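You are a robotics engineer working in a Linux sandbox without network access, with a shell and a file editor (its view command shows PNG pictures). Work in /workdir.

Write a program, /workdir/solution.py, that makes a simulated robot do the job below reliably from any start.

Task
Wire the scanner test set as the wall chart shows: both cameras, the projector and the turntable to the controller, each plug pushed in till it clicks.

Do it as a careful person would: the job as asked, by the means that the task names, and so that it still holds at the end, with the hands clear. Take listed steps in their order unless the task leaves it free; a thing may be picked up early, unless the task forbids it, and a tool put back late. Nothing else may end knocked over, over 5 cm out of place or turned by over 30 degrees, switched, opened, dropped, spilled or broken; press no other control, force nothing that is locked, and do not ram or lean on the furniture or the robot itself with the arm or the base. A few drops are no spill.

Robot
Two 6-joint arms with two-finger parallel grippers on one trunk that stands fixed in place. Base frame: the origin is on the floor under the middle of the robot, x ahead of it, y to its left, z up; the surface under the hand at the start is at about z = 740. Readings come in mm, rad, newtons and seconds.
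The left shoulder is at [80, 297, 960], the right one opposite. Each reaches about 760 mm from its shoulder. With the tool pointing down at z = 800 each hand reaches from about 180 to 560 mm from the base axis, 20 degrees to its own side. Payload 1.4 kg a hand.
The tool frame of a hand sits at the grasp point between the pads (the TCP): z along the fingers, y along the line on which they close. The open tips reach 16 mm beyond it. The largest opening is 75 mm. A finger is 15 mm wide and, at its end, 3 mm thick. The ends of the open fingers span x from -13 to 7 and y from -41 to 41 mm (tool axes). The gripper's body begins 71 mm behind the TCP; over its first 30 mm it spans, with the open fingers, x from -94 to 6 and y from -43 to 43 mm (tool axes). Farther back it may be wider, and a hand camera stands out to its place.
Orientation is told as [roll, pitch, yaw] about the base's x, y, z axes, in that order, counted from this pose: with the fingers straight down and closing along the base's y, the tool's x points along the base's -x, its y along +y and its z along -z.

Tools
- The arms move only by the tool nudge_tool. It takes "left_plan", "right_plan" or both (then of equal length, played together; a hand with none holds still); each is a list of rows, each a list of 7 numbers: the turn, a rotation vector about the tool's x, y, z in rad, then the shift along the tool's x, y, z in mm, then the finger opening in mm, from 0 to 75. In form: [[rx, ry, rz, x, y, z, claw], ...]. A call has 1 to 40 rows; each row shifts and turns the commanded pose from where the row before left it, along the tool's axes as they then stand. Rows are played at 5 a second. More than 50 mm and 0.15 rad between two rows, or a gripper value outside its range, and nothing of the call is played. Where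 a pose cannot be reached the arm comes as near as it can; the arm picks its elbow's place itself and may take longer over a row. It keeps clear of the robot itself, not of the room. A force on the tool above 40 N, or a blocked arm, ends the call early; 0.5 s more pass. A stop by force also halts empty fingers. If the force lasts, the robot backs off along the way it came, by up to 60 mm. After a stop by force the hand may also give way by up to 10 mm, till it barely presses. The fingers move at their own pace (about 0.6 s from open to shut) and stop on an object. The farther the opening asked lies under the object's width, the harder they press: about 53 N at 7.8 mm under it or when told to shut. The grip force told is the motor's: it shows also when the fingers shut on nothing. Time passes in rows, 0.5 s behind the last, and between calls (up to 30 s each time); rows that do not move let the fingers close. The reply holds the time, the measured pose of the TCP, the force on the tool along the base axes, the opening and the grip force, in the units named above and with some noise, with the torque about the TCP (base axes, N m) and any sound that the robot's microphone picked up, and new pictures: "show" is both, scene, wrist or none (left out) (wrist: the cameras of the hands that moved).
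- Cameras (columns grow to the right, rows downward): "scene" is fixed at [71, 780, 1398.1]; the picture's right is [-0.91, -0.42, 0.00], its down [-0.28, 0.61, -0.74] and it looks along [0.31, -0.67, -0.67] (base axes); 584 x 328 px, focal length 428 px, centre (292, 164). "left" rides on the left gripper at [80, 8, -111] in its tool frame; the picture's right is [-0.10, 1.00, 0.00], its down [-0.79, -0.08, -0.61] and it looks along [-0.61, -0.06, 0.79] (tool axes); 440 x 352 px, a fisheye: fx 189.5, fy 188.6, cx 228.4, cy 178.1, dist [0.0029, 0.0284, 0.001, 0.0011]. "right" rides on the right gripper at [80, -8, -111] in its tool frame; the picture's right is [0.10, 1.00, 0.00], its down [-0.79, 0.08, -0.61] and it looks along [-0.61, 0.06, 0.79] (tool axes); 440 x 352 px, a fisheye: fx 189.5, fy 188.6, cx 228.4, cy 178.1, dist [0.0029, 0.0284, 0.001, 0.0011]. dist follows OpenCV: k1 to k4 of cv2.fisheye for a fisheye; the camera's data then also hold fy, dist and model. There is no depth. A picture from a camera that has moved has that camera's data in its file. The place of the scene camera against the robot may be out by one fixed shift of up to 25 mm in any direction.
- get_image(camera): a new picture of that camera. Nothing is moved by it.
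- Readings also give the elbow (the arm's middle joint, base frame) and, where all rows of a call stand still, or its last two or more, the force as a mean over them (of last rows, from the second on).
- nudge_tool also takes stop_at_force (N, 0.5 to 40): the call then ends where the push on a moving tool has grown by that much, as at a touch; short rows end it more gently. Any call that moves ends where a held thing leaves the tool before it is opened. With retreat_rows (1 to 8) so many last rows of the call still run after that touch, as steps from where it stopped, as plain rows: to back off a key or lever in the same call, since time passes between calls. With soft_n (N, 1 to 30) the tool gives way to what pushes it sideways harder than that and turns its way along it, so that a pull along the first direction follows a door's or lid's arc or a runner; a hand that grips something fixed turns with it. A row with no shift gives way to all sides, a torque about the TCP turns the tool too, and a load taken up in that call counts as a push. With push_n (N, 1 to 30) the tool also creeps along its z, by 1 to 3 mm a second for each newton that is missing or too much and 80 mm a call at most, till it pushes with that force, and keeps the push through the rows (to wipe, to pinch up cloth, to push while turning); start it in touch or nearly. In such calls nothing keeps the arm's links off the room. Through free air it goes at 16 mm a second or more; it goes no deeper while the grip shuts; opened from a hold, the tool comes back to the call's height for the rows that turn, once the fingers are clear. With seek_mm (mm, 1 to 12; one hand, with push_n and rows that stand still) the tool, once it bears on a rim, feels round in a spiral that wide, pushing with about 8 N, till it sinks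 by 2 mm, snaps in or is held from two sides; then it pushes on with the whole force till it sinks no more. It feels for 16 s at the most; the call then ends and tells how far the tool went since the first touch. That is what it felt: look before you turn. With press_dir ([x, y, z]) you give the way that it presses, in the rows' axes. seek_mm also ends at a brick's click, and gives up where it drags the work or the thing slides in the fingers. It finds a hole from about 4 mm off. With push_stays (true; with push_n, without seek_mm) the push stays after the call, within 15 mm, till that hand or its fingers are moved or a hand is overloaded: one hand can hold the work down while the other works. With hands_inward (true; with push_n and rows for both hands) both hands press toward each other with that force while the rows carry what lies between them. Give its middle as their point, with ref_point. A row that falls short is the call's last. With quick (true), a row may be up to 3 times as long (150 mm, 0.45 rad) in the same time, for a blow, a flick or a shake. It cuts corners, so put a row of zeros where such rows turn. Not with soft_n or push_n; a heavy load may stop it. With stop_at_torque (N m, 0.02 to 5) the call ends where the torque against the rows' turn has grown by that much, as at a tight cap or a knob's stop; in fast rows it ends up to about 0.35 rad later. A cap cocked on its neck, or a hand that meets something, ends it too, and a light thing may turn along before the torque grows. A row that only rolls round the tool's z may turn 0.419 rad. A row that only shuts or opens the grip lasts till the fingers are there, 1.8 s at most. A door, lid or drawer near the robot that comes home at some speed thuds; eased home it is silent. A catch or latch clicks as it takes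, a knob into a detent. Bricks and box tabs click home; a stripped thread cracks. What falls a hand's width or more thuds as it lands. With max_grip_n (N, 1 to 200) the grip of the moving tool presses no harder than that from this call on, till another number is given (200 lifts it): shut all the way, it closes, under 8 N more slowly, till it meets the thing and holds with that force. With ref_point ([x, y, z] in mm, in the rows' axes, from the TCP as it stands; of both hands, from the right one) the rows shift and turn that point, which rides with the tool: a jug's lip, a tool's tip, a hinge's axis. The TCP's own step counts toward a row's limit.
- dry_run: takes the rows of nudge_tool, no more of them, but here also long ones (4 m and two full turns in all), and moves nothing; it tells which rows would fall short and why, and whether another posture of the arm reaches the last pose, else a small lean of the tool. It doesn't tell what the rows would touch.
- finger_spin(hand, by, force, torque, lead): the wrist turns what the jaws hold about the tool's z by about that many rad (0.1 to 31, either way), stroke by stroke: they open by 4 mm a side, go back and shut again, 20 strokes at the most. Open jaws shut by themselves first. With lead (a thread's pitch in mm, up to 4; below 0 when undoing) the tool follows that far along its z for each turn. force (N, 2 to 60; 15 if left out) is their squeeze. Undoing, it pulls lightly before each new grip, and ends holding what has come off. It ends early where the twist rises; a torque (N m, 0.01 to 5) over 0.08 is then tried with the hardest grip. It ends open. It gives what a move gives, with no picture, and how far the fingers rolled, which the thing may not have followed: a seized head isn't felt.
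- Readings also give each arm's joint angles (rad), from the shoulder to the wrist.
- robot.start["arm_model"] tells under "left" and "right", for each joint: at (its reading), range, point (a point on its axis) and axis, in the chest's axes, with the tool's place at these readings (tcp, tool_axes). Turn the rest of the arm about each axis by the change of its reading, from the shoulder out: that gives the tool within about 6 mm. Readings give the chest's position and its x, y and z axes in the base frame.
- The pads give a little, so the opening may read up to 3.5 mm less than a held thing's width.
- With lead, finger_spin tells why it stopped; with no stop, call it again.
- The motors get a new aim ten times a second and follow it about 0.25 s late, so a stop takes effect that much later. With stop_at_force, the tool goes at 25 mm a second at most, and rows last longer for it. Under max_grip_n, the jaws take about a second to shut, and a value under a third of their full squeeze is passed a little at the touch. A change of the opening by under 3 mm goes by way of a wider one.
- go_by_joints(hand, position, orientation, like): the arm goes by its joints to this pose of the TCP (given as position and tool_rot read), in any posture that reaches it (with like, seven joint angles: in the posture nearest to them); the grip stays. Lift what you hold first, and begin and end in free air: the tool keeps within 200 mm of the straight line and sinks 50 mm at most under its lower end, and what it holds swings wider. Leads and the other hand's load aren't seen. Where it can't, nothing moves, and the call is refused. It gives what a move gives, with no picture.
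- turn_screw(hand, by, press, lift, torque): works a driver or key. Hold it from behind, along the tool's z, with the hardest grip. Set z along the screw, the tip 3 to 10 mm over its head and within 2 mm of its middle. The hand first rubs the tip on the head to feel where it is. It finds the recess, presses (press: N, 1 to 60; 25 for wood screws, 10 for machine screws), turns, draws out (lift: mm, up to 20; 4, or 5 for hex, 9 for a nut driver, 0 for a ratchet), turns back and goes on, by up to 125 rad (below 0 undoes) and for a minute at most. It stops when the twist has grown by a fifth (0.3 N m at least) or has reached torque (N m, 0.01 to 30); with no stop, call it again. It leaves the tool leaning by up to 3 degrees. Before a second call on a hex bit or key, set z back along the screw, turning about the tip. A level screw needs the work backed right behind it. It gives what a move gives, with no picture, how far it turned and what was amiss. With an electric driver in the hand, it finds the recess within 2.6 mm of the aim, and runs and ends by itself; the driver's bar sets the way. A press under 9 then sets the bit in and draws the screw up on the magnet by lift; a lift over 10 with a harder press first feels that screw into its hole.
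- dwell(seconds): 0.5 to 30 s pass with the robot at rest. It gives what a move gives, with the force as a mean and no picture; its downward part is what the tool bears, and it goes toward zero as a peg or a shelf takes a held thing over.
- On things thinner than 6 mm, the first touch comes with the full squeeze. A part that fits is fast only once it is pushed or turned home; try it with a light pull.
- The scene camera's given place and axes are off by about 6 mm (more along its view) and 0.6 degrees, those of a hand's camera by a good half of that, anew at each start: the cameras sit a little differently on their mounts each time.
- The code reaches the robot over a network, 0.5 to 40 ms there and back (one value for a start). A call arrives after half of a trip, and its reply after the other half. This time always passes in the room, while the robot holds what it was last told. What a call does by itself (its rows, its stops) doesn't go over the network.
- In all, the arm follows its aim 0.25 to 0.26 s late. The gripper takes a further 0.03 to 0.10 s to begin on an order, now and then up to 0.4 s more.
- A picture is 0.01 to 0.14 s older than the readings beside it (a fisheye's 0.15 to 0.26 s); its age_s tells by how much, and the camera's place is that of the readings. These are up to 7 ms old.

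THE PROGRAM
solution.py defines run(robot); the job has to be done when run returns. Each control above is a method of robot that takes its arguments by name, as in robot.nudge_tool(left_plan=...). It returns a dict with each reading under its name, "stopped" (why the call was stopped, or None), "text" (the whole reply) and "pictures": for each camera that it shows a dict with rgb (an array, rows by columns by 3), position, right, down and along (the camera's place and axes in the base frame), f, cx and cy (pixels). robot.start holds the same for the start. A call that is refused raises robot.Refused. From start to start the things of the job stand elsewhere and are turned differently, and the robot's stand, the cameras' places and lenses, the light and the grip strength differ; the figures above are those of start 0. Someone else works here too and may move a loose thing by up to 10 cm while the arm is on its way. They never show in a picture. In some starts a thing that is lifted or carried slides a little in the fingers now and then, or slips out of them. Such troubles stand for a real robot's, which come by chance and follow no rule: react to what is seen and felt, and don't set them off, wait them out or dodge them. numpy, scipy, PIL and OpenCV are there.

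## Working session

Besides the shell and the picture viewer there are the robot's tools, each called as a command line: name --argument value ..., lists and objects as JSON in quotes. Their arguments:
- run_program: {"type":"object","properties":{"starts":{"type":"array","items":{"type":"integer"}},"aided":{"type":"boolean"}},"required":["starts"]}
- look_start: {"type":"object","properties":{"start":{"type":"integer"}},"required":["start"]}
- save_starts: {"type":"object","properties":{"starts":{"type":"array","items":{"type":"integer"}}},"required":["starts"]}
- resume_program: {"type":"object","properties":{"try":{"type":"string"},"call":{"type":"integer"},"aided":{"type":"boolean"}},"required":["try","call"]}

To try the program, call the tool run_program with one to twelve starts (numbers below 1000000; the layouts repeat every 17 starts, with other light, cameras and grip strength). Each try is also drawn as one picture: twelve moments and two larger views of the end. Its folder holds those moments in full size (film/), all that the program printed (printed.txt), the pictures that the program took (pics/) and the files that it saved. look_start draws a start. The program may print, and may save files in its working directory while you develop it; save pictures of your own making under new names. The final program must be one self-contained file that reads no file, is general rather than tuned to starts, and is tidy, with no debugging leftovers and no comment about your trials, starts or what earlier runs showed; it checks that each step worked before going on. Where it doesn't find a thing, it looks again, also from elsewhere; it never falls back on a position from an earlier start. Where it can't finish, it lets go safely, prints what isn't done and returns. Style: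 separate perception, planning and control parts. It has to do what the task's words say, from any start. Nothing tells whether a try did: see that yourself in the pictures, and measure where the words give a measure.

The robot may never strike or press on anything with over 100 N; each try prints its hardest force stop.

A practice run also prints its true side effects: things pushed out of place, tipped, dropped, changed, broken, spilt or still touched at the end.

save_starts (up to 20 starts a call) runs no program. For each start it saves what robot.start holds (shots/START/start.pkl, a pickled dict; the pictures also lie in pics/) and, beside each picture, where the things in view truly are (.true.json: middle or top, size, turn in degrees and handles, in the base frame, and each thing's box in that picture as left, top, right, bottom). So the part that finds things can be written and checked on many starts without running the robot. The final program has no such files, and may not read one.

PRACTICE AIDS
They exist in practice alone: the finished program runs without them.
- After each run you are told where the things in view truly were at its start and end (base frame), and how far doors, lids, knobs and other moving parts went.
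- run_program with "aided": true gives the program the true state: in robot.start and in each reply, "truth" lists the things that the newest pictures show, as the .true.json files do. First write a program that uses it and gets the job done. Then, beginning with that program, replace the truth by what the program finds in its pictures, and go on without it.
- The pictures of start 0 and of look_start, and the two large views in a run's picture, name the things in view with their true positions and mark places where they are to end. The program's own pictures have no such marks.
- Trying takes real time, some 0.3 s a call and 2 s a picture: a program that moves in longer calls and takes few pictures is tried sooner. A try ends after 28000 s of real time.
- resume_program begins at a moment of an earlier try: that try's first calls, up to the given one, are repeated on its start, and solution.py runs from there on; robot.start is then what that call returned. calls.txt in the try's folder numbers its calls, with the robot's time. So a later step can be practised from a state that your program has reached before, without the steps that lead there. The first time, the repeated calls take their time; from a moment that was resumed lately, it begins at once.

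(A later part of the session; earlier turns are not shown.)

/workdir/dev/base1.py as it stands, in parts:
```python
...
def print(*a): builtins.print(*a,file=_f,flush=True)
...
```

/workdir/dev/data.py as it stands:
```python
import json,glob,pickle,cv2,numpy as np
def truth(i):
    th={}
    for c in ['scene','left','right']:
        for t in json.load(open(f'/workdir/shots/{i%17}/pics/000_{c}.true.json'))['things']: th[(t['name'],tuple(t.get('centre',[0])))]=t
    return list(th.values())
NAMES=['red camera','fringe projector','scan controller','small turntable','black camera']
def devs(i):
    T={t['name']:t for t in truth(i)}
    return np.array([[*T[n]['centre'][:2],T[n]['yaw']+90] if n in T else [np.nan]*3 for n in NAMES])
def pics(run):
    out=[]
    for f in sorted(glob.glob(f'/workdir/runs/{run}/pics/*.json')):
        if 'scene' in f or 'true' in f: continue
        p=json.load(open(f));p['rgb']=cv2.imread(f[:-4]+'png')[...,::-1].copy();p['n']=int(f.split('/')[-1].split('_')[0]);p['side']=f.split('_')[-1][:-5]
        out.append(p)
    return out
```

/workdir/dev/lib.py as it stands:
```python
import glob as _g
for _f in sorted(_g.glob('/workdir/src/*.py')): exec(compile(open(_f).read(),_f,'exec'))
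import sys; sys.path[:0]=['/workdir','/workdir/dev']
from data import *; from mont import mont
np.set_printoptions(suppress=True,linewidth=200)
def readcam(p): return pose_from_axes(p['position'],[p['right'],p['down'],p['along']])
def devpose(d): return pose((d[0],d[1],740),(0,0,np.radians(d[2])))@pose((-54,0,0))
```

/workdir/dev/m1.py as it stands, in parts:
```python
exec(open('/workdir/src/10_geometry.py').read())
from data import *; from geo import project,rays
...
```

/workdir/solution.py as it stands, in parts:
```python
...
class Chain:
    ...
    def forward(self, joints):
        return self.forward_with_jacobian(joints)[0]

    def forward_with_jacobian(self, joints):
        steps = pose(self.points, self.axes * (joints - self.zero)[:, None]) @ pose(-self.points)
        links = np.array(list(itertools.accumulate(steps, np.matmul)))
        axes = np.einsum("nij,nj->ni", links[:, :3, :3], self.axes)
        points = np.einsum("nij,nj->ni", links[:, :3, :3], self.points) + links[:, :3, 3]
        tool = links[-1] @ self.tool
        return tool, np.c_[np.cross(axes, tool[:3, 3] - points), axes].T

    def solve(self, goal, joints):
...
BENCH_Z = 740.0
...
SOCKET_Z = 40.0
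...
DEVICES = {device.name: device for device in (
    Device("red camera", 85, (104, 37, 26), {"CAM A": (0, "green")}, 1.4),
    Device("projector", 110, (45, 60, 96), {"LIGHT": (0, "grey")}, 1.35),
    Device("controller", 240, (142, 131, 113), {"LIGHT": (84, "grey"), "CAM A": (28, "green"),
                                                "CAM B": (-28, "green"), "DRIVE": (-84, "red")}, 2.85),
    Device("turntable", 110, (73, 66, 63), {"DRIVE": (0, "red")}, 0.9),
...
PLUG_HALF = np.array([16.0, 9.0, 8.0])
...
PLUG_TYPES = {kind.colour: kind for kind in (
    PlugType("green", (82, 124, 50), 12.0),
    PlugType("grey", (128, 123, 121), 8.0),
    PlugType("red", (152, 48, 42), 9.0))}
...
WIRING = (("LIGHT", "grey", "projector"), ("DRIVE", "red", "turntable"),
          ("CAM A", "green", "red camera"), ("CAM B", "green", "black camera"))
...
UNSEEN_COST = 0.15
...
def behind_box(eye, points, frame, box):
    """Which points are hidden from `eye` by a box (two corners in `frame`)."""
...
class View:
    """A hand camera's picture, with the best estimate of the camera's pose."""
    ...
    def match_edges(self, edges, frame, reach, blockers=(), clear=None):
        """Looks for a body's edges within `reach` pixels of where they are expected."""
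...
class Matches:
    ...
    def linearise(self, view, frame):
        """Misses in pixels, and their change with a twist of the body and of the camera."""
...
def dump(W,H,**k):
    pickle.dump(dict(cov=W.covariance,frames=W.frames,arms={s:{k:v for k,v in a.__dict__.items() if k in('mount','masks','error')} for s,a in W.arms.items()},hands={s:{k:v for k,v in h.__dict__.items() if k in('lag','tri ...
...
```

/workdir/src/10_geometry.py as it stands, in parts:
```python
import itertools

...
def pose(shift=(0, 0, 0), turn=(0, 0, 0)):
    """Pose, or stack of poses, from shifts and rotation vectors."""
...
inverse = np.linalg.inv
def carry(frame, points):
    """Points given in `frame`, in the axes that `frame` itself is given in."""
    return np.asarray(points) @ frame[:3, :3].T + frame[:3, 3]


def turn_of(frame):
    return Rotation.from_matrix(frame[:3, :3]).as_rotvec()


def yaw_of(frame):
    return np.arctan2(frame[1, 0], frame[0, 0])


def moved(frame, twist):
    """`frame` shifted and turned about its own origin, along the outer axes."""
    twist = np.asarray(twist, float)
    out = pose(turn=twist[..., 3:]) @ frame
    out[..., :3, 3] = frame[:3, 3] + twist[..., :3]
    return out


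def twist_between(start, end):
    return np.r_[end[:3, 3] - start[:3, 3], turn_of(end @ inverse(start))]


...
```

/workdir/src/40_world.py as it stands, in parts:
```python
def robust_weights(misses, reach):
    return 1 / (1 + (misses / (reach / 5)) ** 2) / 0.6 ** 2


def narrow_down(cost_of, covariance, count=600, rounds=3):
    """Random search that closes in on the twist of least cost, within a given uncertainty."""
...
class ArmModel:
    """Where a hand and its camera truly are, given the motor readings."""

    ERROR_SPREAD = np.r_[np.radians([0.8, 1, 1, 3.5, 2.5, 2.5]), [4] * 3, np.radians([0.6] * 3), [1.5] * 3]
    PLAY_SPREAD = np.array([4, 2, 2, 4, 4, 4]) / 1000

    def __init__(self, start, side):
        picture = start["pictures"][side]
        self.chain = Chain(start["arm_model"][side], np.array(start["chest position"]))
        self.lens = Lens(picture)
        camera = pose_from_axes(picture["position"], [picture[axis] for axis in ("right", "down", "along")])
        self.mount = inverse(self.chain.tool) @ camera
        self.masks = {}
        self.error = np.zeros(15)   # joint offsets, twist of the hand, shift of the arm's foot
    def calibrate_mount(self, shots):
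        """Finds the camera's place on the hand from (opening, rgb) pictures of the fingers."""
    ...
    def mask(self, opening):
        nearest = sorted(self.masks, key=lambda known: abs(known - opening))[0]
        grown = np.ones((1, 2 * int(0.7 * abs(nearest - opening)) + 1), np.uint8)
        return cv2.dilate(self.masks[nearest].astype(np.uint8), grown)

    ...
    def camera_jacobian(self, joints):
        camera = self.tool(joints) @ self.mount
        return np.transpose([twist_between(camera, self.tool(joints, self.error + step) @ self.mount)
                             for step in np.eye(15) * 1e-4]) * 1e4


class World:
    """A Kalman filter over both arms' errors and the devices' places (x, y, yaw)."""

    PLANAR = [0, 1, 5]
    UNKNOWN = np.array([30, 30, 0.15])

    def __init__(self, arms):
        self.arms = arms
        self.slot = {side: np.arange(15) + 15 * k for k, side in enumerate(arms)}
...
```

```bash
cd /workdir; cat dev/w1.py; cat > dev/q1.py <<'E'
exec(open('/workdir/dev/lib.py').read())
for i in range(17):
    s=pickle.load(open(f'/workdir/shots/{i}/start.pkl','rb'));D=devs(i)
    P=[t for t in truth(i) if 'plug' in t['name']]
    P.sort(key=lambda t:-t['centre'][1])
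    print(i,np.round(s['left_position']).astype(int),np.round(s['right_position']).astype(int),'dev',' '.join('%.0f,%.0f,%.0f'%(d[0]-54,d[1],d[2]) for d in D))
    print('     ',' '.join('%s(%.0f,%.0f,%.0f)'%(t['name'][:4:3],*t['centre'][:2],t['yaw']+90) for t in P))
E
python dev/q1.py
```

```text
from lib import *; import time
for run,st in(('003_start1',1),('003_start7',7),('004_start11',11)):
    S=pickle.load(open(f'/workdir/shots/{st}/start.pkl','rb'));P=pics(run);D=devs(st)
    A={s:ArmModel(S,s) for s in('left','right')};M0={s:A[s].mount for s in A};W=World(A)
    for k,s in enumerate(A): print(A[s].calibrate_mount([(w,P[2+2*j+k]['rgb']) for j,w in enumerate((75,33.7,17.7))]),end=' ')
    for n,p in enumerate(P[8:]):
        t=time.time();s=p['side'];a=A[s];q=a.chain.solve(readcam(p)@inverse(M0[s]),a.chain.zero)
        v=View(p['rgb'],a.lens,a.tool(q)@a.mount,a.mask(75));c0=v.camera
        if n<2: W.discover(v,s,q,list(DEVICES)[:3] if s=='left' else list(DEVICES)[3:])
        else: W.align(v,s,q)
        ok=W.refine(v,s,q)
        if n<2: print(s[0],ok,(twist_between(c0,v.camera)*[1,1,1,57,57,57]).round(1),list(v.support.values()),'%.1fs'%(time.time()-t))
        else: print('%.1f/%.2f'%(np.linalg.norm(twist_between(c0,v.camera)[:3]),np.divide(*np.sum(list(v.support.values()),0))),end=' ')
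        if n<1:
            for k in PLUG_TYPES.values(): print('  ',k.colour,' | '.join('%.2f %.2f %.0f,%.0f %.0f'%(c,sh,f[0,3],f[1,3],57.3*yaw_of(f)) for c,sh,f in find_lying_plugs(v,W,k)))
    print();print([(twist_between(devpose(d),W.frames[n])[[0,1,5]]*[1,1,57.3]).round(1).tolist() for d,n in zip(D,DEVICES) if not np.isnan(d[0])])
0 [ 306  251 1031] [268 -38 990] dev nan,nan,nan 470,327,-6 466,127,1 471,-97,5 475,-240,0
      ge(347,478,1) gy(411,346,-1) gy(410,210,-1) ge(355,146,1) ge(370,104,-14) r (371,26,2) r (375,-110,2) ge(290,-218,-14)
1 [286 174 990] [264 -78 988] dev nan,nan,nan 504,291,-1 514,73,4 509,-126,1 507,-249,-3
      ge(410,436,-1) gy(397,302,23) gy(450,176,23) ge(402,104,-1) ge(336,56,14) r (448,-21,-17) r (408,-151,-17) ge(416,-266,14)
2 [320 232 988] [267 -47 990] dev 518,411,3 519,283,1 512,73,5 518,-149,8 nan,nan,nan
      ge(455,421,-4) gy(414,267,13) gy(446,135,13) ge(430,90,-4) ge(376,50,9) r (441,-21,-17) r (403,-151,-17) ge(427,-278,9)
3 [269  49 991] [ 330 -217  989] dev nan,nan,nan 459,147,8 475,-80,0 459,-295,-4 456,-436,-7
      ge(352,288,9) gy(340,141,17) gy(377,9,17) ge(404,-40,9) ge(328,-125,12) r (418,-192,-8) r (398,-326,-8) ge(397,-450,12)
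4 [ 291  270 1030] [269 -23 990] dev nan,nan,nan 456,342,9 475,120,0 468,-95,-5 467,-234,9
      ge(352,470,7) gy(377,351,3) gy(384,215,3) ge(393,141,7) ge(390,68,-10) r (363,6,9) r (386,-128,10) ge(335,-259,-10)
5 [ 246  113 1028] [ 304 -135  989] dev nan,nan,nan 500,197,1 525,-30,0 520,-237,7 507,-379,0
      ge(447,309,5) gy(401,155,27) gy(462,34,27) ge(475,-22,5) ge(391,-25,-1) r (441,-118,7) r (459,-253,7) ge(383,-356,-1)
6 [263  65 990] [ 293 -155  989] dev nan,nan,nan 505,174,-4 511,-24,1 509,-251,-12 515,-387,5
      ge(375,342,10) gy(450,211,-8) gy(432,76,-8) ge(432,15,10) ge(446,-38,-1) r (411,-89,1) r (413,-226,2) ge(437,-370,-1)
7 [290 167 988] [ 307 -126  989] dev nan,nan,nan 469,228,6 465,8,-6 452,-199,4 473,-323,1
      ge(324,362,3) gy(416,224,-26) gy(357,101,-26) ge(344,30,3) ge(373,-18,7) r (391,-76,-13) r (361,-208,-13) ge(410,-348,7)
8 [331 220 988] [ 286 -425  986] dev nan,nan,nan 516,284,-7 518,80,2 nan,nan,nan 504,-280,-1
      ge(410,426,-9) gy(456,217,4) ge(358,97,-10) gy(466,81,4) ge(445,16,1) r (438,-52,13) r (468,-185,13) ge(450,-316,1)
9 [301 140 989] [ 312 -111  989] dev nan,nan,nan 462,234,9 464,15,-5 452,-205,1 471,-325,1
      ge(392,381,-8) gy(371,253,-5) gy(359,118,-5) ge(346,53,-8) ge(346,10,-6) r (392,-78,-10) r (368,-212,-10) ge(311,-320,-6)
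10 [ 308  249 1017] [263 -82 988] dev 455,415,0 452,300,-3 462,76,0 464,-146,-7 nan,nan,nan
      ge(339,396,-3) gy(367,270,-5) gy(354,135,-5) ge(324,65,-3) ge(388,9,-1) r (387,-42,-15) r (352,-174,-15) ge(385,-323,-1)
11 [318 238 988] [267 -64 988] dev 519,421,0 516,284,-7 507,65,-2 503,-136,5 nan,nan,nan
      ge(433,429,-7) gy(403,296,18) gy(446,167,18) ge(394,99,-7) ge(419,57,5) r (416,0,8) r (434,-134,8) ge(449,-274,5)
12 [293 163 988] [264 -75 989] dev 468,365,4 465,225,-5 475,20,0 448,-189,0 nan,nan,nan
      ge(325,382,3) gy(398,253,-19) gy(352,125,-19) ge(343,51,3) ge(333,1,4) r (411,-72,-30) r (343,-190,-30) ge(357,-330,4)
13 [ 287  169 1029] [ 305 -129  989] dev nan,nan,nan 473,243,-4 453,24,-1 459,-198,3 469,-318,-4
      ge(380,352,-13) gy(424,282,-29) gy(358,163,-29) ge(307,28,-13) ge(403,20,-8) r (403,-114,-7) r (386,-249,-7) ge(359,-309,-7)
14 [296 157 988] [ 305 -134  989] dev nan,nan,nan 520,223,-2 515,23,5 518,-186,-2 525,-340,0
      ge(381,349,-10) gy(406,235,19) gy(450,106,19) ge(324,23,-9) ge(457,9,-13) r (389,-71,13) r (420,-204,13) ge(386,-316,-12)
15 [304 134 989] [ 303 -135  989] dev nan,nan,nan 461,235,1 467,24,-2 449,-175,0 475,-340,0
      ge(394,387,0) gy(411,288,-16) gy(373,157,-16) ge(396,55,0) ge(414,-18,-18) r (351,-67,13) r (381,-200,13) ge(309,-333,-18)
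16 [263  76 989] [ 320 -230  989] dev nan,nan,nan 512,133,3 518,-84,0 524,-302,0 518,-442,0
      ge(356,259,4) gy(450,202,6) gy(464,66,6) ge(378,-73,4) ge(424,-125,-1) r (413,-182,-9) r (392,-316,-9) ge(417,-457,-1)
```

```bash
cd /workdir; python - <<'E'
s=open('src/40_world.py').read()
i=s.index('class World:');head=s[:i]
world='''class Fit:
    """The camera's pose and the devices' places that best explain one picture."""

    def __init__(self, camera, frames, errors, covariance, support):
        self.camera, self.frames, self.errors, self.covariance = camera, frames, errors, covariance
        self.support = support
        self.hits, sought = np.sum(list(support.values()), axis=0)
        self.share = self.hits / max(sought, 1)
        self.lost = [name for name, (hits, sought) in support.items() if sought > 30 and hits < 0.5 * sought]
        self.sound = self.hits >= 40 and self.share > 0.55


class World:
    """A Kalman filter over both arms' errors and the devices' places (x, y, yaw)."""

    PLANAR = [0, 1, 5]
    UNKNOWN = np.array([30, 30, 0.15])
    DEVICE_ROW = pose((500, 0, BENCH_Z))

    def __init__(self, arms):
        self.arms = arms
        self.slot = {side: np.arange(15) + 15 * k for k, side in enumerate(arms)}
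        self.slot.update({name: np.arange(3) + 30 + 3 * k for k, name in enumerate(DEVICES)})
        self.covariance = np.diag(np.r_[np.tile(ArmModel.ERROR_SPREAD, 2), np.tile(self.UNKNOWN, 5)] ** 2)
        self.frames = {}
        self.postures = {}

    def socket(self, name, label):
        return self.frames[name] @ DEVICES[name].socket(label)

    def loosen(self, name, spread):
        """Allows for a device having moved, or an arm's errors having changed, by about this much."""
        self.covariance[self.slot[name], self.slot[name]] += np.square(spread)

    def blockers(self):
        return [(frame, DEVICES[name].box) for name, frame in self.frames.items()]

    def observe(self, view, side, joints, blockers=()):
        """Corrects the camera's pose and the devices' places by a picture. Tells whether that worked."""
        def fit(camera, found=()):
            return self._fit(view, side, joints, camera, dict(found), blockers)

        change = np.linalg.norm(joints - self.postures.get(side, joints))
        self.loosen(side, ArmModel.DRIFT * min(change, 1))
        for name in self.frames:
            self.loosen(name, (0.2, 0.2, 0.001))
        expected, spread = view.camera, self._prior(side, joints, self.covariance)[1][:6, :6]
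        if side in self.postures:
            best = fit(expected)
            if best.share < 0.85:
                best = max(best, fit(self._align(view, expected, spread)), key=lambda result: result.hits)
        else:
            best = fit(*self._sight_controller(view, expected, spread))

        found = {name: frame for name, frame in best.frames.items() if name not in self.frames}
        for name in [*best.lost, *(name for name in DEVICES if name not in best.frames)]:
            camera = best.camera if best.sound else expected
            frame = self._search(view, camera, name)
            if frame is not None:
                other = fit(camera, {**found, name: frame})
                hits, sought = other.support[name]
                if hits > max(0.65 * sought, 30) and other.hits > best.hits + 0.2 * sought:
                    best, found[name] = other, frame

        view.fit = best
        view.camera = best.camera if best.sound else expected
        if best.sound:
            self.frames, self.covariance, self.postures[side] = best.frames, best.covariance, joints
            for name, arm in self.arms.items():
                arm.error = arm.error + best.errors[self.slot[name]]
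        return best.sound

    def _prior(self, side, joints, covariance):
        """How the camera's twist and the devices' places depend on the state, and their covariance."""
        jacobian = self.arms[side].camera_jacobian(joints)
        link = np.zeros((21, 45))
        link[:6, self.slot[side]] = jacobian
        link[6:, 30:] = np.eye(15)
        prior = link @ covariance @ link.T
        play = jacobian[:, :6] * ArmModel.PLAY_SPREAD
        prior[:6, :6] += play @ play.T + np.diag([0.3] * 3 + [0.001] * 3) ** 2
        return link, prior

    def _sight_controller(self, view, camera, spread):
        """First guess of a camera's pose, from the controller, which is sought all over the picture."""
        patches, to_camera = DEVICES["controller"].patches, inverse(camera)
        frame = self.DEVICE_ROW
        for grid in (twist_grid(span(80, 40), span(420, 6), span(60, 6)),
                     twist_grid(span(30, 10), span(24, 3), span(21, 3), roll=span(4, 4), yaw=span(10, 10))):
            frames = moved(frame, grid)
            frame = frames[view.costs(patches, to_camera @ frames).argmin()]
        sighted = carry(to_camera @ frame, (0, 0, SOCKET_Z))

        def standing(cameras):
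            if self.frames:
                return self.frames["controller"]
            rays = cameras[..., :3, :3] @ sighted
            length = (BENCH_Z + SOCKET_Z - cameras[..., 2:3, 3]) / rays[..., 2:]
            return pose(cameras[..., :3, 3] + length * rays - (0, 0, SOCKET_Z))

        def cost_of(twists):
            cameras = moved(camera, twists)
            return 3 * view.costs(patches, inverse(cameras) @ standing(cameras))

        camera = moved(camera, narrow_down(cost_of, spread, 3000, 4))
        return camera, {} if self.frames else {"controller": standing(camera)}

    def _search(self, view, camera, name):
        """Looks for a device by its colours: near its last place, or all along the bench."""
        frame = self.frames.get(name, self.DEVICE_ROW)
        for grid in (twist_grid(span(110, 5), span(120 if name in self.frames else 600, 4), yaw=span(15, 15)),
                     twist_grid(span(8, 2), span(6, 1.5), yaw=span(21, 3))):
            frames = moved(frame, grid)
            costs = view.costs(DEVICES[name].patches, inverse(camera) @ frames)
            frame = frames[costs.argmin()]
        return frame if costs.min() < UNSEEN_COST else None

    def _align(self, view, camera, spread):
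        """Coarse pose of the camera, from the colours of the known devices."""
        patches = np.vstack([np.c_[carry(frame, DEVICES[name].patches[:, :3]), DEVICES[name].patches[:, 3:]]
                             for name, frame in self.frames.items()])
        return moved(camera, narrow_down(lambda twists: 3 * view.costs(patches, inverse(moved(camera, twists))),
                                         2 * spread))

    def _fit(self, view, side, joints, camera, found, blockers):
        """Fits the camera and the devices to the picture's edges; `found` are devices in new places."""
        covariance = self.covariance.copy()
        for name in found:
            covariance[self.slot[name], self.slot[name]] += self.UNKNOWN ** 2
        link, prior = self._prior(side, joints, covariance)
        expected, information = self.arms[side].tool(joints) @ self.arms[side].mount, inverse(prior)
        change = np.r_[twist_between(expected, camera), np.zeros(15)]
        before = {**self.frames, **found}
        view.camera, frames, support = camera, dict(before), {}
        for reach in (4, 4, 3, 3, 2, 2):
            normal, gradient = information.copy(), -information @ change
            for name, frame in frames.items():
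                edges, columns = DEVICES[name].edges, np.r_[:6, self.slot[name] - 24]
                others = [(frames[other], DEVICES[other].box) for other in frames if other != name]
                matches = view.match_edges(edges, frame, reach, [*others, *blockers])
                misses, by_body, by_camera = matches.linearise(view, frame)
                jacobian = np.c_[by_camera, by_body[:, self.PLANAR]]
                weights = edges.weight[matches.index] * robust_weights(misses, reach)
                normal[np.ix_(columns, columns)] += jacobian.T @ (jacobian * weights[:, None])
                gradient[columns] += jacobian.T @ (weights * misses)
                support[name] = int((abs(misses) < 0.6).sum()), matches.sought
            change += np.linalg.solve(normal, gradient)
            view.camera = moved(expected, change[:6])
            for name, frame in before.items():
                x, y, yaw = change[self.slot[name] - 24]
                frames[name] = moved(frame, (x, y, 0, 0, 0, yaw))
        gain = covariance @ link.T @ information
        covariance -= gain @ (prior - inverse(normal)) @ gain.T
        return Fit(view.camera, frames, gain @ change, (covariance + covariance.T) / 2, support)


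'''
head=head.replace('''    PLAY_SPREAD = np.array([4, 2, 2, 4, 4, 4]) / 1000
''','''    PLAY_SPREAD = np.array([3, 2, 2, 4, 4, 4]) / 1000
    DRIFT = np.r_[np.array([2, 5, 5, 8, 4, 4]) / 1000, np.zeros(9)]    # of the errors, per rad of travel
''')
open('src/40_world.py','w').write(head+world)
E
cat > src/45_plugs.py <<'E'
Sighting = collections.namedtuple("Sighting", "cost frame")

PLUG_COST_LIMIT = 0.17
LEVEL = (3, 3, 0.05, 0.002, 0.002, 0.1)     # how far a plug may be from a first guess, in its own axes
NEARLY_LEVEL = (4, 3, 1.0, 0.05, 0.03, 0.1)


def fit_plug(view, kind, frame, spread, expected=None, blockers=(), clear=None):
    """Fits a plug's outline. `spread` is how far it may be from `expected`, as a twist in its own axes."""
    expected = frame if expected is None else expected
    own_axes = np.kron(np.eye(2), expected[:3, :3].T) / np.array(spread)[:, None]
    information = own_axes.T @ own_axes
    for reach in (3, 3, 2, 2, 1.5):
        matches = view.match_edges(kind.edges, frame, reach, blockers, clear)
        misses, jacobian, _ = matches.linearise(view, frame)
        weights = kind.edges.weight[matches.index] * robust_weights(misses, reach)
        normal = information + jacobian.T @ (jacobian * weights[:, None])
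        gradient = jacobian.T @ (weights * misses) + information @ twist_between(frame, expected)
        frame = moved(frame, np.linalg.solve(normal, gradient))
    return frame, (abs(misses) < 0.6).sum() / max(matches.sought, 20)


def overlap(frame, other):
    along, across, _ = abs(carry(inverse(frame), other[:3, 3]))
    return along < 42 and across < 16


def distinct(sightings):
    kept = []
    for sighting in sorted(sightings, key=lambda sighting: sighting.cost):
        if not any(overlap(better.frame, sighting.frame) for better in kept):
            kept.append(sighting)
    return kept


def find_lying_plugs(view, world, kind):
    """Plugs of one kind that lie on the bench, best first."""
    eye, to_camera = view.camera[:3, 3], inverse(view.camera)
    spots = moved(pose((390, eye[1], BENCH_Z + PLUG_HALF[2])), twist_grid(span(180, 3), span(330, 3)))
    spots = spots[view.costs(kind.own_patches[[4, 7, 10, 13]], to_camera @ spots) < 0.14]
    for frame, box in world.blockers():
        spots = spots[~behind_box(eye, spots[:, :3, 3] + (0, 0, 8), frame, box + [(0, -15, 0), (300, 15, 40)])]
    if not len(spots):
        return []
    frames = (spots[:, None] @ pose(turn=twist_grid(yaw=span(120, 15))[:, 3:])).reshape(-1, 4, 4)
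    costs, found = view.costs(kind.patches, to_camera @ frames), []
    while len(costs) and costs.min() < 0.14 and len(found) < 10:
        spot = frames[costs.argmin()]
        nearby = moved(spot, twist_grid(span(3, 1), span(3, 1), yaw=span(9, 3)))
        fine = view.costs(kind.patches, to_camera @ nearby)
        frame, share = fit_plug(view, kind, nearby[fine.argmin()], LEVEL)
        found.append(Sighting(fine.min() + 0.15 * (1 - share), frame))
        apart = (np.linalg.norm(frames[:, :3, 3] - spot[:3, 3], axis=1) > 17) | (frames[:, :3, 0] @ spot[:3, 0] < 0)
        frames, costs = frames[apart], costs[apart]
    return distinct(sighting for sighting in found if sighting.cost < PLUG_COST_LIMIT)


E
python - <<'E'
p='/workdir/src/10_geometry.py';s=open(p).read()
s=s.replace('import itertools','import collections\nimport itertools');open(p,'w').write(s)
E
cat > src/60_hand.py <<'E'
# ============================================================================
# Control
# ============================================================================

JOINT_LAG = np.array([6.5, 20, 19, 18, 14, 13]) / 1000      # rad by which friction holds each joint back
JOINT_SLACK = np.array([1.0, 1.0, 1.0, 1.5, 2, 4]) / 1000   # rad that are not worth a correction
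JOINT_PLAY = np.array([3, 0, 0, 1, 2.5, 2.5]) / 1000        # rad by which a driving motor is ahead of its link
JOINT_STIFFNESS = np.array([80, 80, 80, 9, 9, 9]) * 1000.0  # N mm per rad


def interpolate(start, end, step):
    twist = twist_between(start, end)
    count = int(max(np.linalg.norm(twist[:3]) / step, np.linalg.norm(twist[3:]) / 0.07)) + 1
    return list(moved(start, np.arange(1, count + 1)[:, None] / count * twist))


class Hand:
    """Moves one arm to true poses, leading each joint by the lag that friction and load cause."""

    def __init__(self, robot, side, model):
        self.robot, self.side, self.model = robot, side, model
        self.lag, self.sag = JOINT_LAG.copy(), np.zeros(6)
        self.trim = np.eye(4)
        self.opening = 75.0
        self.aim = None
        self.sounds = []
        self._read(robot.start)

    def _read(self, reply):
        chain = self.model.chain
        joints = np.array(reply[self.side + "_joint angles"])[chain.used]
        turn = Rotation.from_euler("xyz", reply[self.side + "_tool_rot"]).as_rotvec()
        tool, jacobian = chain.forward_with_jacobian(joints)
        miss = twist_between(tool, pose(reply[self.side + "_position"], turn) @ TOOL_DOWN)
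        weight = 0.0006 / np.array([0.15] * 3 + [0.001] * 3)
        system = np.vstack([jacobian * weight[:, None], np.eye(6)])
        motors = joints + np.linalg.lstsq(system, np.r_[miss * weight, np.zeros(6)], rcond=None)[0]
        if self.aim is None or reply["stopped"]:
            self.aim = motors
        self.joints = motors - JOINT_PLAY * np.tanh(2 * (self.aim - motors) / JOINT_LAG)
        self.width = reply[self.side + "_width"]
        self.force = np.array(reply[self.side + "_contact_force"])
        if reply.get("heard"):
            self.sounds.append(str(reply["heard"]))
        self.reply = reply

    @property
    def tool(self):
        return self.trim @ self.model.tool(self.joints)

    def joints_for(self, tool, near=None):
        return self.model.joints_for(inverse(self.trim) @ tool, self.joints if near is None else near)

    def play(self, aims):
        """Sends joint aims as rows. Tells whether all were played."""
        chain = self.model.chain
        aims = np.clip(aims, chain.limits[:, 0] + 0.02, chain.limits[:, 1] - 0.02)
        rows, last = [], chain.forward(self.aim)
        for aim in aims:
            twist = twist_between(last, chain.forward(aim))
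            count = int(max(np.linalg.norm(twist[:3]) / 48, np.linalg.norm(twist[3:]) / 0.14)) + 1
            for tool in moved(last, np.arange(1, count + 1)[:, None] / count * twist):
                step, last = inverse(last) @ tool, tool
                rows.append([*turn_of(step).tolist(), *step[:3, 3].tolist(), float(self.opening)])
        self.aim = aims[-1]
        for first in range(0, len(rows), 40):
            self._read(self.robot.nudge_tool(**{self.side + "_plan": rows[first:first + 40]}))
            if self.reply["stopped"]:
                return False
        return True

    def follow(self, path, extra=0.0, learn=True):
        """Runs through joint positions, each joint led in the direction in which it has to go."""
        start, aims, heading, at = self.joints, [], np.zeros(6), self.joints.copy()
        for joints in path:
            going = abs(joints - at) > JOINT_SLACK
            heading[going], at[going] = np.sign(joints - at)[going], joints[going]
            aims.append(joints + self.sag + (self.lag + JOINT_PLAY) * heading)
        aims = np.array(aims) + extra
        done = self.play([*aims, aims[-1]])
        if done and learn:
            short = np.clip(path[-1] - self.joints, -JOINT_LAG, JOINT_LAG) * abs(heading)
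            slid = (self.joints - start) * heading > 0.004
            self.sag = np.clip(self.sag + 0.4 * short, -2 * JOINT_LAG, 2 * JOINT_LAG)
            self.lag = np.clip(self.lag + 0.2 * short * heading * slid, 0.3 * JOINT_LAG, 1.8 * JOINT_LAG)
        return done

    def move(self, *waypoints, step=20, learn=True):
        path, joints, last = [], self.joints, self.tool
        for waypoint in waypoints:
            for tool in interpolate(last, waypoint, step):
                joints = self.joints_for(tool, joints)
                path.append(joints)
            last = waypoint
        return self.follow(path, learn=learn)

    def bend(self, force, point):
        """The lead of the joints that makes a point of the tool push with this force."""
        tool, jacobian = self.model.chain.forward_with_jacobian(self.joints + self.model.error[:6])
        return jacobian.T @ np.r_[force, np.cross(tool[:3, :3] @ point, force)] / JOINT_STIFFNESS

    def relax(self):
        """Takes away all push, staying in place."""
        self.play(np.linspace(self.aim, self.joints + self.sag, 5)[1:])

    def grip(self, opening):
        self.opening = opening
        self.play([self.joints + self.sag] * 3)

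    def picture(self):
        return self.robot.get_image(camera=self.side)["pictures"][self.side]["rgb"]

    def view(self):
        model = self.model
        return View(self.picture(), model.lens, self.tool @ model.mount, model.mask(self.width))


E
cat > src/50_plan.py <<'E'
# ============================================================================
# Planning
# ============================================================================

SIDES = {"left": 1, "right": -1}
TOOL_DOWN = np.diag([-1.0, 1.0, -1.0, 1.0])


def leaning(position, pitch=35, yaw=0):
    """Tool pose with the fingers raised forward from straight down by `pitch` degrees."""
    return pose(position, (0, 0, np.radians(yaw))) @ pose(turn=(0, -np.radians(pitch), 0)) @ TOOL_DOWN


GRASP = leaning((-10, 0, 10))     # the tool in a plug's frame: the fingers stay clear of the device
HOVER = pose((-5, 0, 36)) @ GRASP
GRASP_OPENING = 36.0
TRAVEL_Z = BENCH_Z + 135


def mirrored(side, x, y, z, pitch, yaw=0):
    """A pose given for the left hand, for either hand."""
    return leaning((x, SIDES[side] * y, BENCH_Z + z), pitch, SIDES[side] * yaw)


def parking(side):
    return mirrored(side, 330, 380, 200, 25)


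def at_height(tool, z):
    return pose((0, 0, max(z - tool[2, 3], 0))) @ tool


def route(start, end):
    """Waypoints for an empty hand: over the top of the devices, unless the way is short."""
    if np.linalg.norm((end - start)[:2, 3]) < 40:
        return [end]
    return [at_height(start, TRAVEL_Z), at_height(end, TRAVEL_Z), end]


class Plug:
    """One end of a lead, and the socket that it belongs in."""

    def __init__(self, kind, frame, device, label):
        self.kind, self.frame, self.device, self.label = kind, frame, device, label
        self.seated = False

    def __str__(self):
        return f"{self.kind.colour} plug into {self.label} of the {self.device}"

    def seat(self, world):
        return world.socket(self.device, self.label) @ pose((-PLUG_HALF[0], 0, 0))


def pairing_cost(one, other):
    between = inverse(one) @ other
    return min(abs(between[0, 3]) / 20 + abs(yaw_of(between)) / 0.1, 6)


def plan_plugs(world, frames):
    """Gives each plug found its socket, in the order of the work."""
    plugs = []
    for colour, kind in PLUG_TYPES.items():
        ends = [(device, label) for label, lead, far in WIRING if lead == colour for device in ("controller", far)]

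        def cost(order):
            carried = sum(np.linalg.norm((frame - world.socket(*end))[:2, 3]) for frame, end in zip(order, ends))
            return carried / 300 + sum(pairing_cost(*pair) for pair in zip(order[::2], order[1::2]))

        order = min(itertools.permutations(frames[colour]), key=cost)
        plugs += [Plug(kind, frame, *end) for frame, end in zip(order, ends)]
    labels = [label for label, _, _ in WIRING]
    return sorted(plugs, key=lambda plug: labels.index(plug.label))


def carry_route(world, plug, others, start, end):
    """Frames that a lifted plug passes on its way to `end`, clear of the devices and the seated plugs."""
    line = np.linspace(start[:3, 3], end[:3, 3], 20)
    crossed = any((abs(carry(inverse(other.seat(world)), line)[:, :2] - (-20, 0)) < (75, 30)).all(1).any()
                  for other in others if other.seated)
    height = BENCH_Z + SOCKET_Z + (24 if crossed else 0)
    frames = [at_height(frame, height) for frame in moved(start, np.linspace(0, 1, 5)[:, None] * twist_between(start, end))]
    for frame in frames[1:-1]:
        for name, device in world.frames.items():
            x, y, _ = carry(inverse(device) @ frame, plug.kind.tip[:3, 3])
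            if abs(y) < DEVICES[name].width / 2 + 30:
                frame[:3, 3] -= device[:3, 0] * max(x + 15, 0)
    return [*frames, end]


E
cat > src/70_task.py <<'E'
# ============================================================================
# The job
# ============================================================================

class Setback(Exception):
    """A step did not work; the text says which."""


class Job:
    def __init__(self, robot):
        arms = {side: ArmModel(robot.start, side) for side in SIDES}
        self.hands = {side: Hand(robot, side, arm) for side, arm in arms.items()}
        self.world = World(arms)
        self.plugs = []

    def look(self, hand, held=()):
        view = hand.view()
        seated = [(plug.seat(self.world), plug.kind.box) for plug in self.plugs if plug.seated]
        view.placed = self.world.observe(view, hand.side, hand.joints, [*seated, *held])
        if view.placed:
            hand.trim = view.camera @ inverse(hand.model.tool(hand.joints) @ hand.model.mount)
        return view

    def travel(self, hand, goal):
        if np.linalg.norm((goal - hand.tool)[:3, 3]) > 60:
            hand.trim = np.eye(4)
        hand.move(*route(hand.tool, goal), step=35)

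    def calibrate(self, hand):
        """Finds the camera's place on the hand, holding the fingers up against the wall."""
        for place in ((430, 450, 340, 55), (400, 520, 380, 65, 15), (430, 380, 400, 70)):
            hand.move(mirrored(hand.side, *place), step=40)
            shots = []
            for opening in (75, GRASP_OPENING, 17):
                hand.grip(opening)
                shots.append((hand.width, hand.picture()))
            if hand.model.calibrate_mount(shots):
                return
        raise Setback(f"the {hand.side} hand's camera does not show its fingers")

    def survey(self):
        views = []
        for side, hand in self.hands.items():
            for place in ((350, 130, 190, 45), (390, 300, 120, 45), (330, 110, 150, 10), (330, 340, 150, 10)):
                self.travel(hand, mirrored(side, *place))
                view = self.look(hand)
                if view.placed and place[3] < 30:
                    views.append(view)
            self.travel(hand, parking(side))
        frames = {}
        for colour, kind in PLUG_TYPES.items():
            count = 2 * sum(lead == colour for _, lead, _ in WIRING)
            found = distinct(sighting for view in views for sighting in find_lying_plugs(view, self.world, kind))
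            log(colour, [(round(float(s.cost), 3), pl(s.frame)) for s in found])  # DEV
            frames[colour] = [sighting.frame for sighting in found[:count]]
        self.plugs = plan_plugs(self.world, frames)

    def hand_for(self, plug):
        side = "left" if plug.frame[1, 3] + plug.seat(self.world)[1, 3] > 0 else "right"
        for other, hand in self.hands.items():
            if other != side and np.linalg.norm((parking(other) - hand.tool)[:3, 3]) > 40:
                self.travel(hand, parking(other))
        return self.hands[side]

    def locate(self, view, plug):
        found = find_lying_plugs(view, self.world, plug.kind)
        log('   locate', pl(plug.frame), [(round(float(s.cost), 3), pl(s.frame)) for s in found])  # DEV
        if not found:
            raise Setback("the plug is not to be seen")
        plug.frame = min(found, key=lambda s: np.linalg.norm((s.frame - plug.frame)[:3, 3]) + 300 * s.cost).frame

    def pick(self, hand, plug):
        hand.opening = GRASP_OPENING
        for _ in range(3):
            self.travel(hand, plug.frame @ HOVER)
            self.locate(self.look(hand), plug)
            miss = twist_between(hand.tool, plug.frame @ HOVER)
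            if np.linalg.norm(miss[:3]) < 25 and np.linalg.norm(miss[3:]) < 0.3:
                break
        hand.move(plug.frame @ pose((0, 0, 17)) @ GRASP, step=8)
        self.locate(self.look(hand), plug)
        for _ in range(3):
            hand.move(plug.frame @ GRASP, step=5, learn=False)
            log('   down', rel(plug.frame, hand.tool @ inverse(GRASP)), hand.force)  # DEV
            if np.linalg.norm(twist_between(hand.tool, plug.frame @ GRASP)[:3]) < 2.5:
                break
        hand.grip(0)
        if abs(hand.width - 17.2) > 1.5:
            raise Setback("the fingers did not close on the plug")
        view = self.look(hand, [(plug.frame, plug.kind.box)])
        x, _, z = carry(GRASP @ inverse(hand.tool), plug.frame[:3, 3])
        hold = inverse(GRASP) @ pose((x, 0, z))
        log('   gripped', hand.width, rel(inverse(GRASP), hold))  # DEV
        self.measure_hold(hand, plug, hold, view)
        return hold

    def measure_hold(self, hand, plug, hold, view=None):
        view = view or self.look(hand, [(hand.tool @ hold, plug.kind.box)])
        frame, share = fit_plug(view, plug.kind, hand.tool @ hold, (0.7, 1, 1.5, 0.01, 0.03, 0.01), clear=view.lens.lit.astype(np.float32))
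        log('   hold', rel(hand.tool @ inverse(GRASP), frame), round(share, 2), hand.width); view.rec.update(plug=frame, prior=hand.tool @ hold, kind=plug.kind.colour, end=(plug.device, plug.label))  # DEV
        log('   tip', rel(self.world.socket(plug.device, plug.label), frame @ plug.kind.tip), 'true', true_tip(plug, frame))  # DEV
        return inverse(hand.tool) @ frame

    def insert(self, hand, plug, first_hold):
        world, hold = self.world, first_hold

        def socket():
            return world.socket(plug.device, plug.label)

        def tool_at(*tip):
            return socket() @ pose(tip) @ inverse(hold @ plug.kind.tip)

        def tip_now():
            return (inverse(socket()) @ hand.tool @ hold @ plug.kind.tip)[:3, 3]

        frames = carry_route(world, plug, self.plugs, hand.tool @ hold, tool_at(-20, 0, 0) @ hold)
        hand.move(*(frame @ inverse(hold) for frame in frames), step=10)
        for offset in ((0, 0), (0, 0), (0, 1.5), (0, -1.5), (1.2, 0), (-1.2, 0)):
            hand.sounds.clear()
            for gap in (12, 5, 0):
                if hand.width < 14:
                    raise Setback("the plug slipped out of the fingers")
                if gap != 5:
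                    hold = self.measure_hold(hand, plug, first_hold)
                hand.move(tool_at(-gap - 1, *offset), step=3, learn=gap > 0)
                log('   near', gap, tip_now().round(1))  # DEV
            trim = np.zeros(6)
            for push in (1, 2, 3, 4, 6, 8, 10, 12, 14, 16):
                depth = tip_now()[0]
                trim += 0.6 * (hand.joints_for(tool_at(depth, *offset)) - hand.joints)
                bend = hand.bend(push * socket()[:3, 0], (hold @ plug.kind.tip)[:3, 3])
                done = hand.follow([hand.joints_for(tool_at(depth + 2, *offset))], trim + bend, learn=False)
                log('   push', push, rel(socket(), hand.tool @ hold @ plug.kind.tip), hand.force, hand.width, hand.sounds)  # DEV
                if hand.sounds or not done or depth > 40:
                    break
            hand.relax()
            world.loosen(plug.device, (8, 4, 0.08))
            hold = self.measure_hold(hand, plug, first_hold)
            if any("snap" in sound or "click" in sound for sound in hand.sounds):
                return
            hand.move(tool_at(-18, *tip_now()[1:]), step=4, learn=False)
        raise Setback("the plug did not click")

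    def release(self, hand):
        hand.grip(GRASP_OPENING)
        hand.move(hand.tool @ inverse(GRASP) @ pose((-15, 0, 35)) @ GRASP, step=10)

    def connect(self, plug):
        hand = self.hand_for(plug)
        log('==', plug, hand.side, pl(plug.frame), 'call', CALLS[0]); checkpoint(self)  # DEV
        try:
            self.insert(hand, plug, self.pick(hand, plug))
            plug.seated = True
        except Setback as setback:
            log('   SETBACK', setback)  # DEV
        self.release(hand)
        self.look(hand)

    def do(self):
        for hand in self.hands.values():
            self.calibrate(hand)
        self.survey()
        self.wire()

    def wire(self):
        for plug in self.plugs:
            if not plug.seated:
                self.connect(plug)
        for side, hand in self.hands.items():
            self.travel(hand, parking(side))


def run(robot):
    Job(robot).do()
E
cat > dev/hook.py <<'E'


import pickle, time, traceback, builtins, sys, copy
np.set_printoptions(suppress=True,linewidth=200)
_f=open('log.txt','w'); VIEWS=[]; CALLS=[0]; TRUTH={}; MOVES=[]; T0=time.time()
def log(*a): builtins.print(*a,file=_f,flush=True)
def tw(t): return (np.asarray(t)*[1,1,1,57.3,57.3,57.3]).round(1).tolist()
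def rel(a,b): return tw(twist_between(np.eye(4),inverse(a)@b))
def pl(f): return '%.0f,%.0f,%.0f'%(f[0,3],f[1,3],57.3*yaw_of(f))
TN=dict(zip(DEVICES,['red camera','fringe projector','scan controller','small turntable','black camera']))
def true_tip(plug,frame):
    try:
        d=TRUTH[TN[plug.device]];S=pose((*d['centre'][:2],740),(0,0,np.radians(d['yaw']+90)))@pose((-54,0,0))@DEVICES[plug.device].socket(plug.label)
        t=min([t for t in TRUTH['last'] if 'plug' in t['name'] and plug.kind.colour in t['name']],key=lambda t:np.linalg.norm(t['centre']-frame[:3,3]))
        P=pose(t['centre'],(0,0,np.radians(t['yaw']+90)))@pose(turn=(0,np.radians(90-t['tilt']),0))@pose(((15-plug.kind.nose)/2,0,0))
        return rel(S,P@plug.kind.tip)
    except Exception: return None
class Spy:
    def __init__(s,r): s.r=r;s.start=r.start;s.Refused=r.Refused
    def __getattr__(s,n):
        def f(**k):
            CALLS[0]+=1;r=getattr(s.r,n)(**k)
            if r.get('truth') and n=='get_image': TRUTH.update({t['name']:t for t in r['truth']});TRUTH['last']=r['truth']
            if r.get('stopped') or r.get('heard'): log('   !!',CALLS[0],r.get('stopped'),r.get('heard'))
            if n=='nudge_tool':
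                x=[q for q in r if not q.startswith(('left_','right_','chest','left joints','right joints')) and q not in('text','pictures','time_s','truth','stopped','heard','taken')]
                if x: log('   ??',CALLS[0],{q:r[q] for q in x})
            return r
        return f
_look=Job.look
def look(self,h,*a,**k):
    c0=h.tool@h.model.mount;t=time.process_time();v=_look(self,h,*a,**k)
    log('  look',len(VIEWS),h.side[0],v.placed,tw(twist_between(c0,v.camera)),v.fit.hits,round(v.fit.share,2),v.fit.lost,'%.1fs'%(time.process_time()-t),'call',CALLS[0])
    VIEWS.append(dict(side=h.side,rgb=v.rgb.clip(0,255).astype(np.uint8),camera=v.camera,c0=c0,placed=v.placed,mount=h.model.mount,frames=dict(self.world.frames),width=h.width,mask=np.packbits(h.model.mask(h.width)),joints=h.joints,aim=h.aim,truth=TRUTH.get('last'),call=CALLS[0],error=h.model.error,seated=[(p.device,p.label) for p in self.plugs if p.seated]));v.rec=VIEWS[-1]
    return v
Job.look=look
_follow=Hand.follow
def follow(self,path,*a,**k):
    q0=self.joints;r=_follow(self,path,*a,**k);MOVES.append(dict(side=self.side,q0=q0,path=np.array(path),aim=self.aim,q=self.joints,lag=self.lag,sag=self.sag,free=not a,call=CALLS[0]));return r
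Hand.follow=follow
def checkpoint(job):
    S=dict(world={k:v for k,v in job.world.__dict__.items() if k in('covariance','frames','postures')},arms={s:{k:v for k,v in a.__dict__.items() if k in('mount','masks','error')} for s,a in job.world.arms.items()},
      hands={s:{k:v for k,v in h.__dict__.items() if k in('lag','sag','trim','opening','aim','joints','width')} for s,h in job.hands.items()},plugs=[{**p.__dict__,'kind':p.kind.colour} for p in job.plugs])
    import gzip;pickle.dump(S,gzip.open('state%d.gz'%CALLS[0],'wb',1))
_run=run
def run(robot):
    spy=Spy(robot)
    try:
        if RESUME:
            import gzip;S=pickle.load(gzip.open('/workdir/runs/%s/state%d.gz'%RESUME));spy.start=pickle.load(open('/workdir/runs/%s/start.pkl'%RESUME[0],'rb'));CALLS[0]=RESUME[1]
        pickle.dump(dict(spy.start),open('start.pkl','wb'))
        if RESUME:
            job=Job(spy);job.world.__dict__.update(S['world'])
            for s in SIDES: job.world.arms[s].__dict__.update(S['arms'][s]);job.hands[s].__dict__.update(S['hands'][s])
            for d in S['plugs']:
                p=Plug(PLUG_TYPES[d.pop('kind')],d['frame'],d['device'],d['label']);p.__dict__.update(d);job.plugs.append(p)
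            job.wire()
        else: _run(spy)
    except Exception: log(traceback.format_exc()[-900:]);builtins.print('EXC')
    log('real',round(time.time()-T0),'cpu',round(time.process_time()))
    pickle.dump(VIEWS,open('views.pkl','wb'));pickle.dump(MOVES,open('moves.pkl','wb'))
E
cat > mk.sh <<'E'
#!/bin/bash
cd /workdir
if [ "$1" = final ]; then cat src/*.py | grep -v '# DEV$' > solution.py
else cat src/*.py dev/hook.py > solution.py; if [ -n "$1" ]; then echo "RESUME=('$1',$2)"; else echo "RESUME=None"; fi >> solution.py; fi
python -m py_compile solution.py
E
chmod +x mk.sh; ./mk.sh; df -h /workdir | tail -1
```

```text
/dev/vda        252G  1.8G   80G   3% /
```

run_program --starts '[0]' --aided true

```text
start 0: the program ran to its end; ended at 261 s after 222 calls; force stops 0; side effects: none; picture: runs/011_start0/film.png
truly, at the start (base frame, mm): green data lead middle [253.0, 310.0, 743.0]; green data plug middle [355.0, 146.0, 748.0], turned -89.0 degrees; green data plug middle [347.0, 478.0, 748.0], turned -89.0 degrees; grey trigger lead middle [347.0, 279.0, 744.0]; grey trigger plug middle [410.0, 210.0, 748.0], turned -91.0 degrees; grey trigger plug middle [411.0, 346.0, 748.0], turned -91.0 degrees; red drive lead middle [310.0, -44.0, 744.0]; red drive plug middle [371.0, 26.0, 748.0], turned -88.0 degrees; red drive plug middle [375.0, -110.0, 748.0], turned -88.0 degrees; green data lead middle [235.0, -33.0, 743.0]; green data plug middle [370.0, 104.0, 748.0], turned -104.0 degrees; green data plug middle [290.0, -218.0, 748.0], turned -104.0 degrees; small turntable middle [525.0, -97.0, 787.0], turned -85.0 degrees; fringe projector middle [524.0, 327.0, 795.0], turned -96.0 degrees; scan controller middle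 [520.0, 127.0, 784.0], turned -89.0 degrees; black camera middle [529.0, -240.0, 795.0], turned -90.0 degrees
truly, at the end (base frame, mm): green data lead middle [353.0, 327.0, 758.0]; green data plug middle [453.0, 158.0, 780.0], turned -91.0 degrees; green data plug middle [442.0, 482.0, 780.0], turned -101.0 degrees; grey trigger lead middle [386.0, 276.0, 775.0]; grey trigger plug middle [451.0, 212.0, 780.0], turned -89.0 degrees; grey trigger plug middle [452.0, 335.0, 780.0], turned -96.0 degrees; red drive lead middle [392.0, -31.0, 776.0]; red drive plug middle [449.0, 45.0, 780.0], turned -90.0 degrees; red drive plug middle [453.0, -103.0, 780.0], turned -85.0 degrees; green data lead middle [235.0, -33.0, 743.0]; green data plug middle [369.0, 103.0, 748.0], turned -105.0 degrees; green data plug middle [290.0, -218.0, 748.0], turned -104.0 degrees; red camera middle [511.0, 469.0, 795.0], turned -101.0 degrees; fringe projector middle [524.0, 327.0, 795.0], turned -96.0 degrees; black camera middle [529.0, -240.0, 795.0], turned -90.0 degrees; camera lens middle [340.0, -615.0, 765.0], turned -90.0 degrees
```

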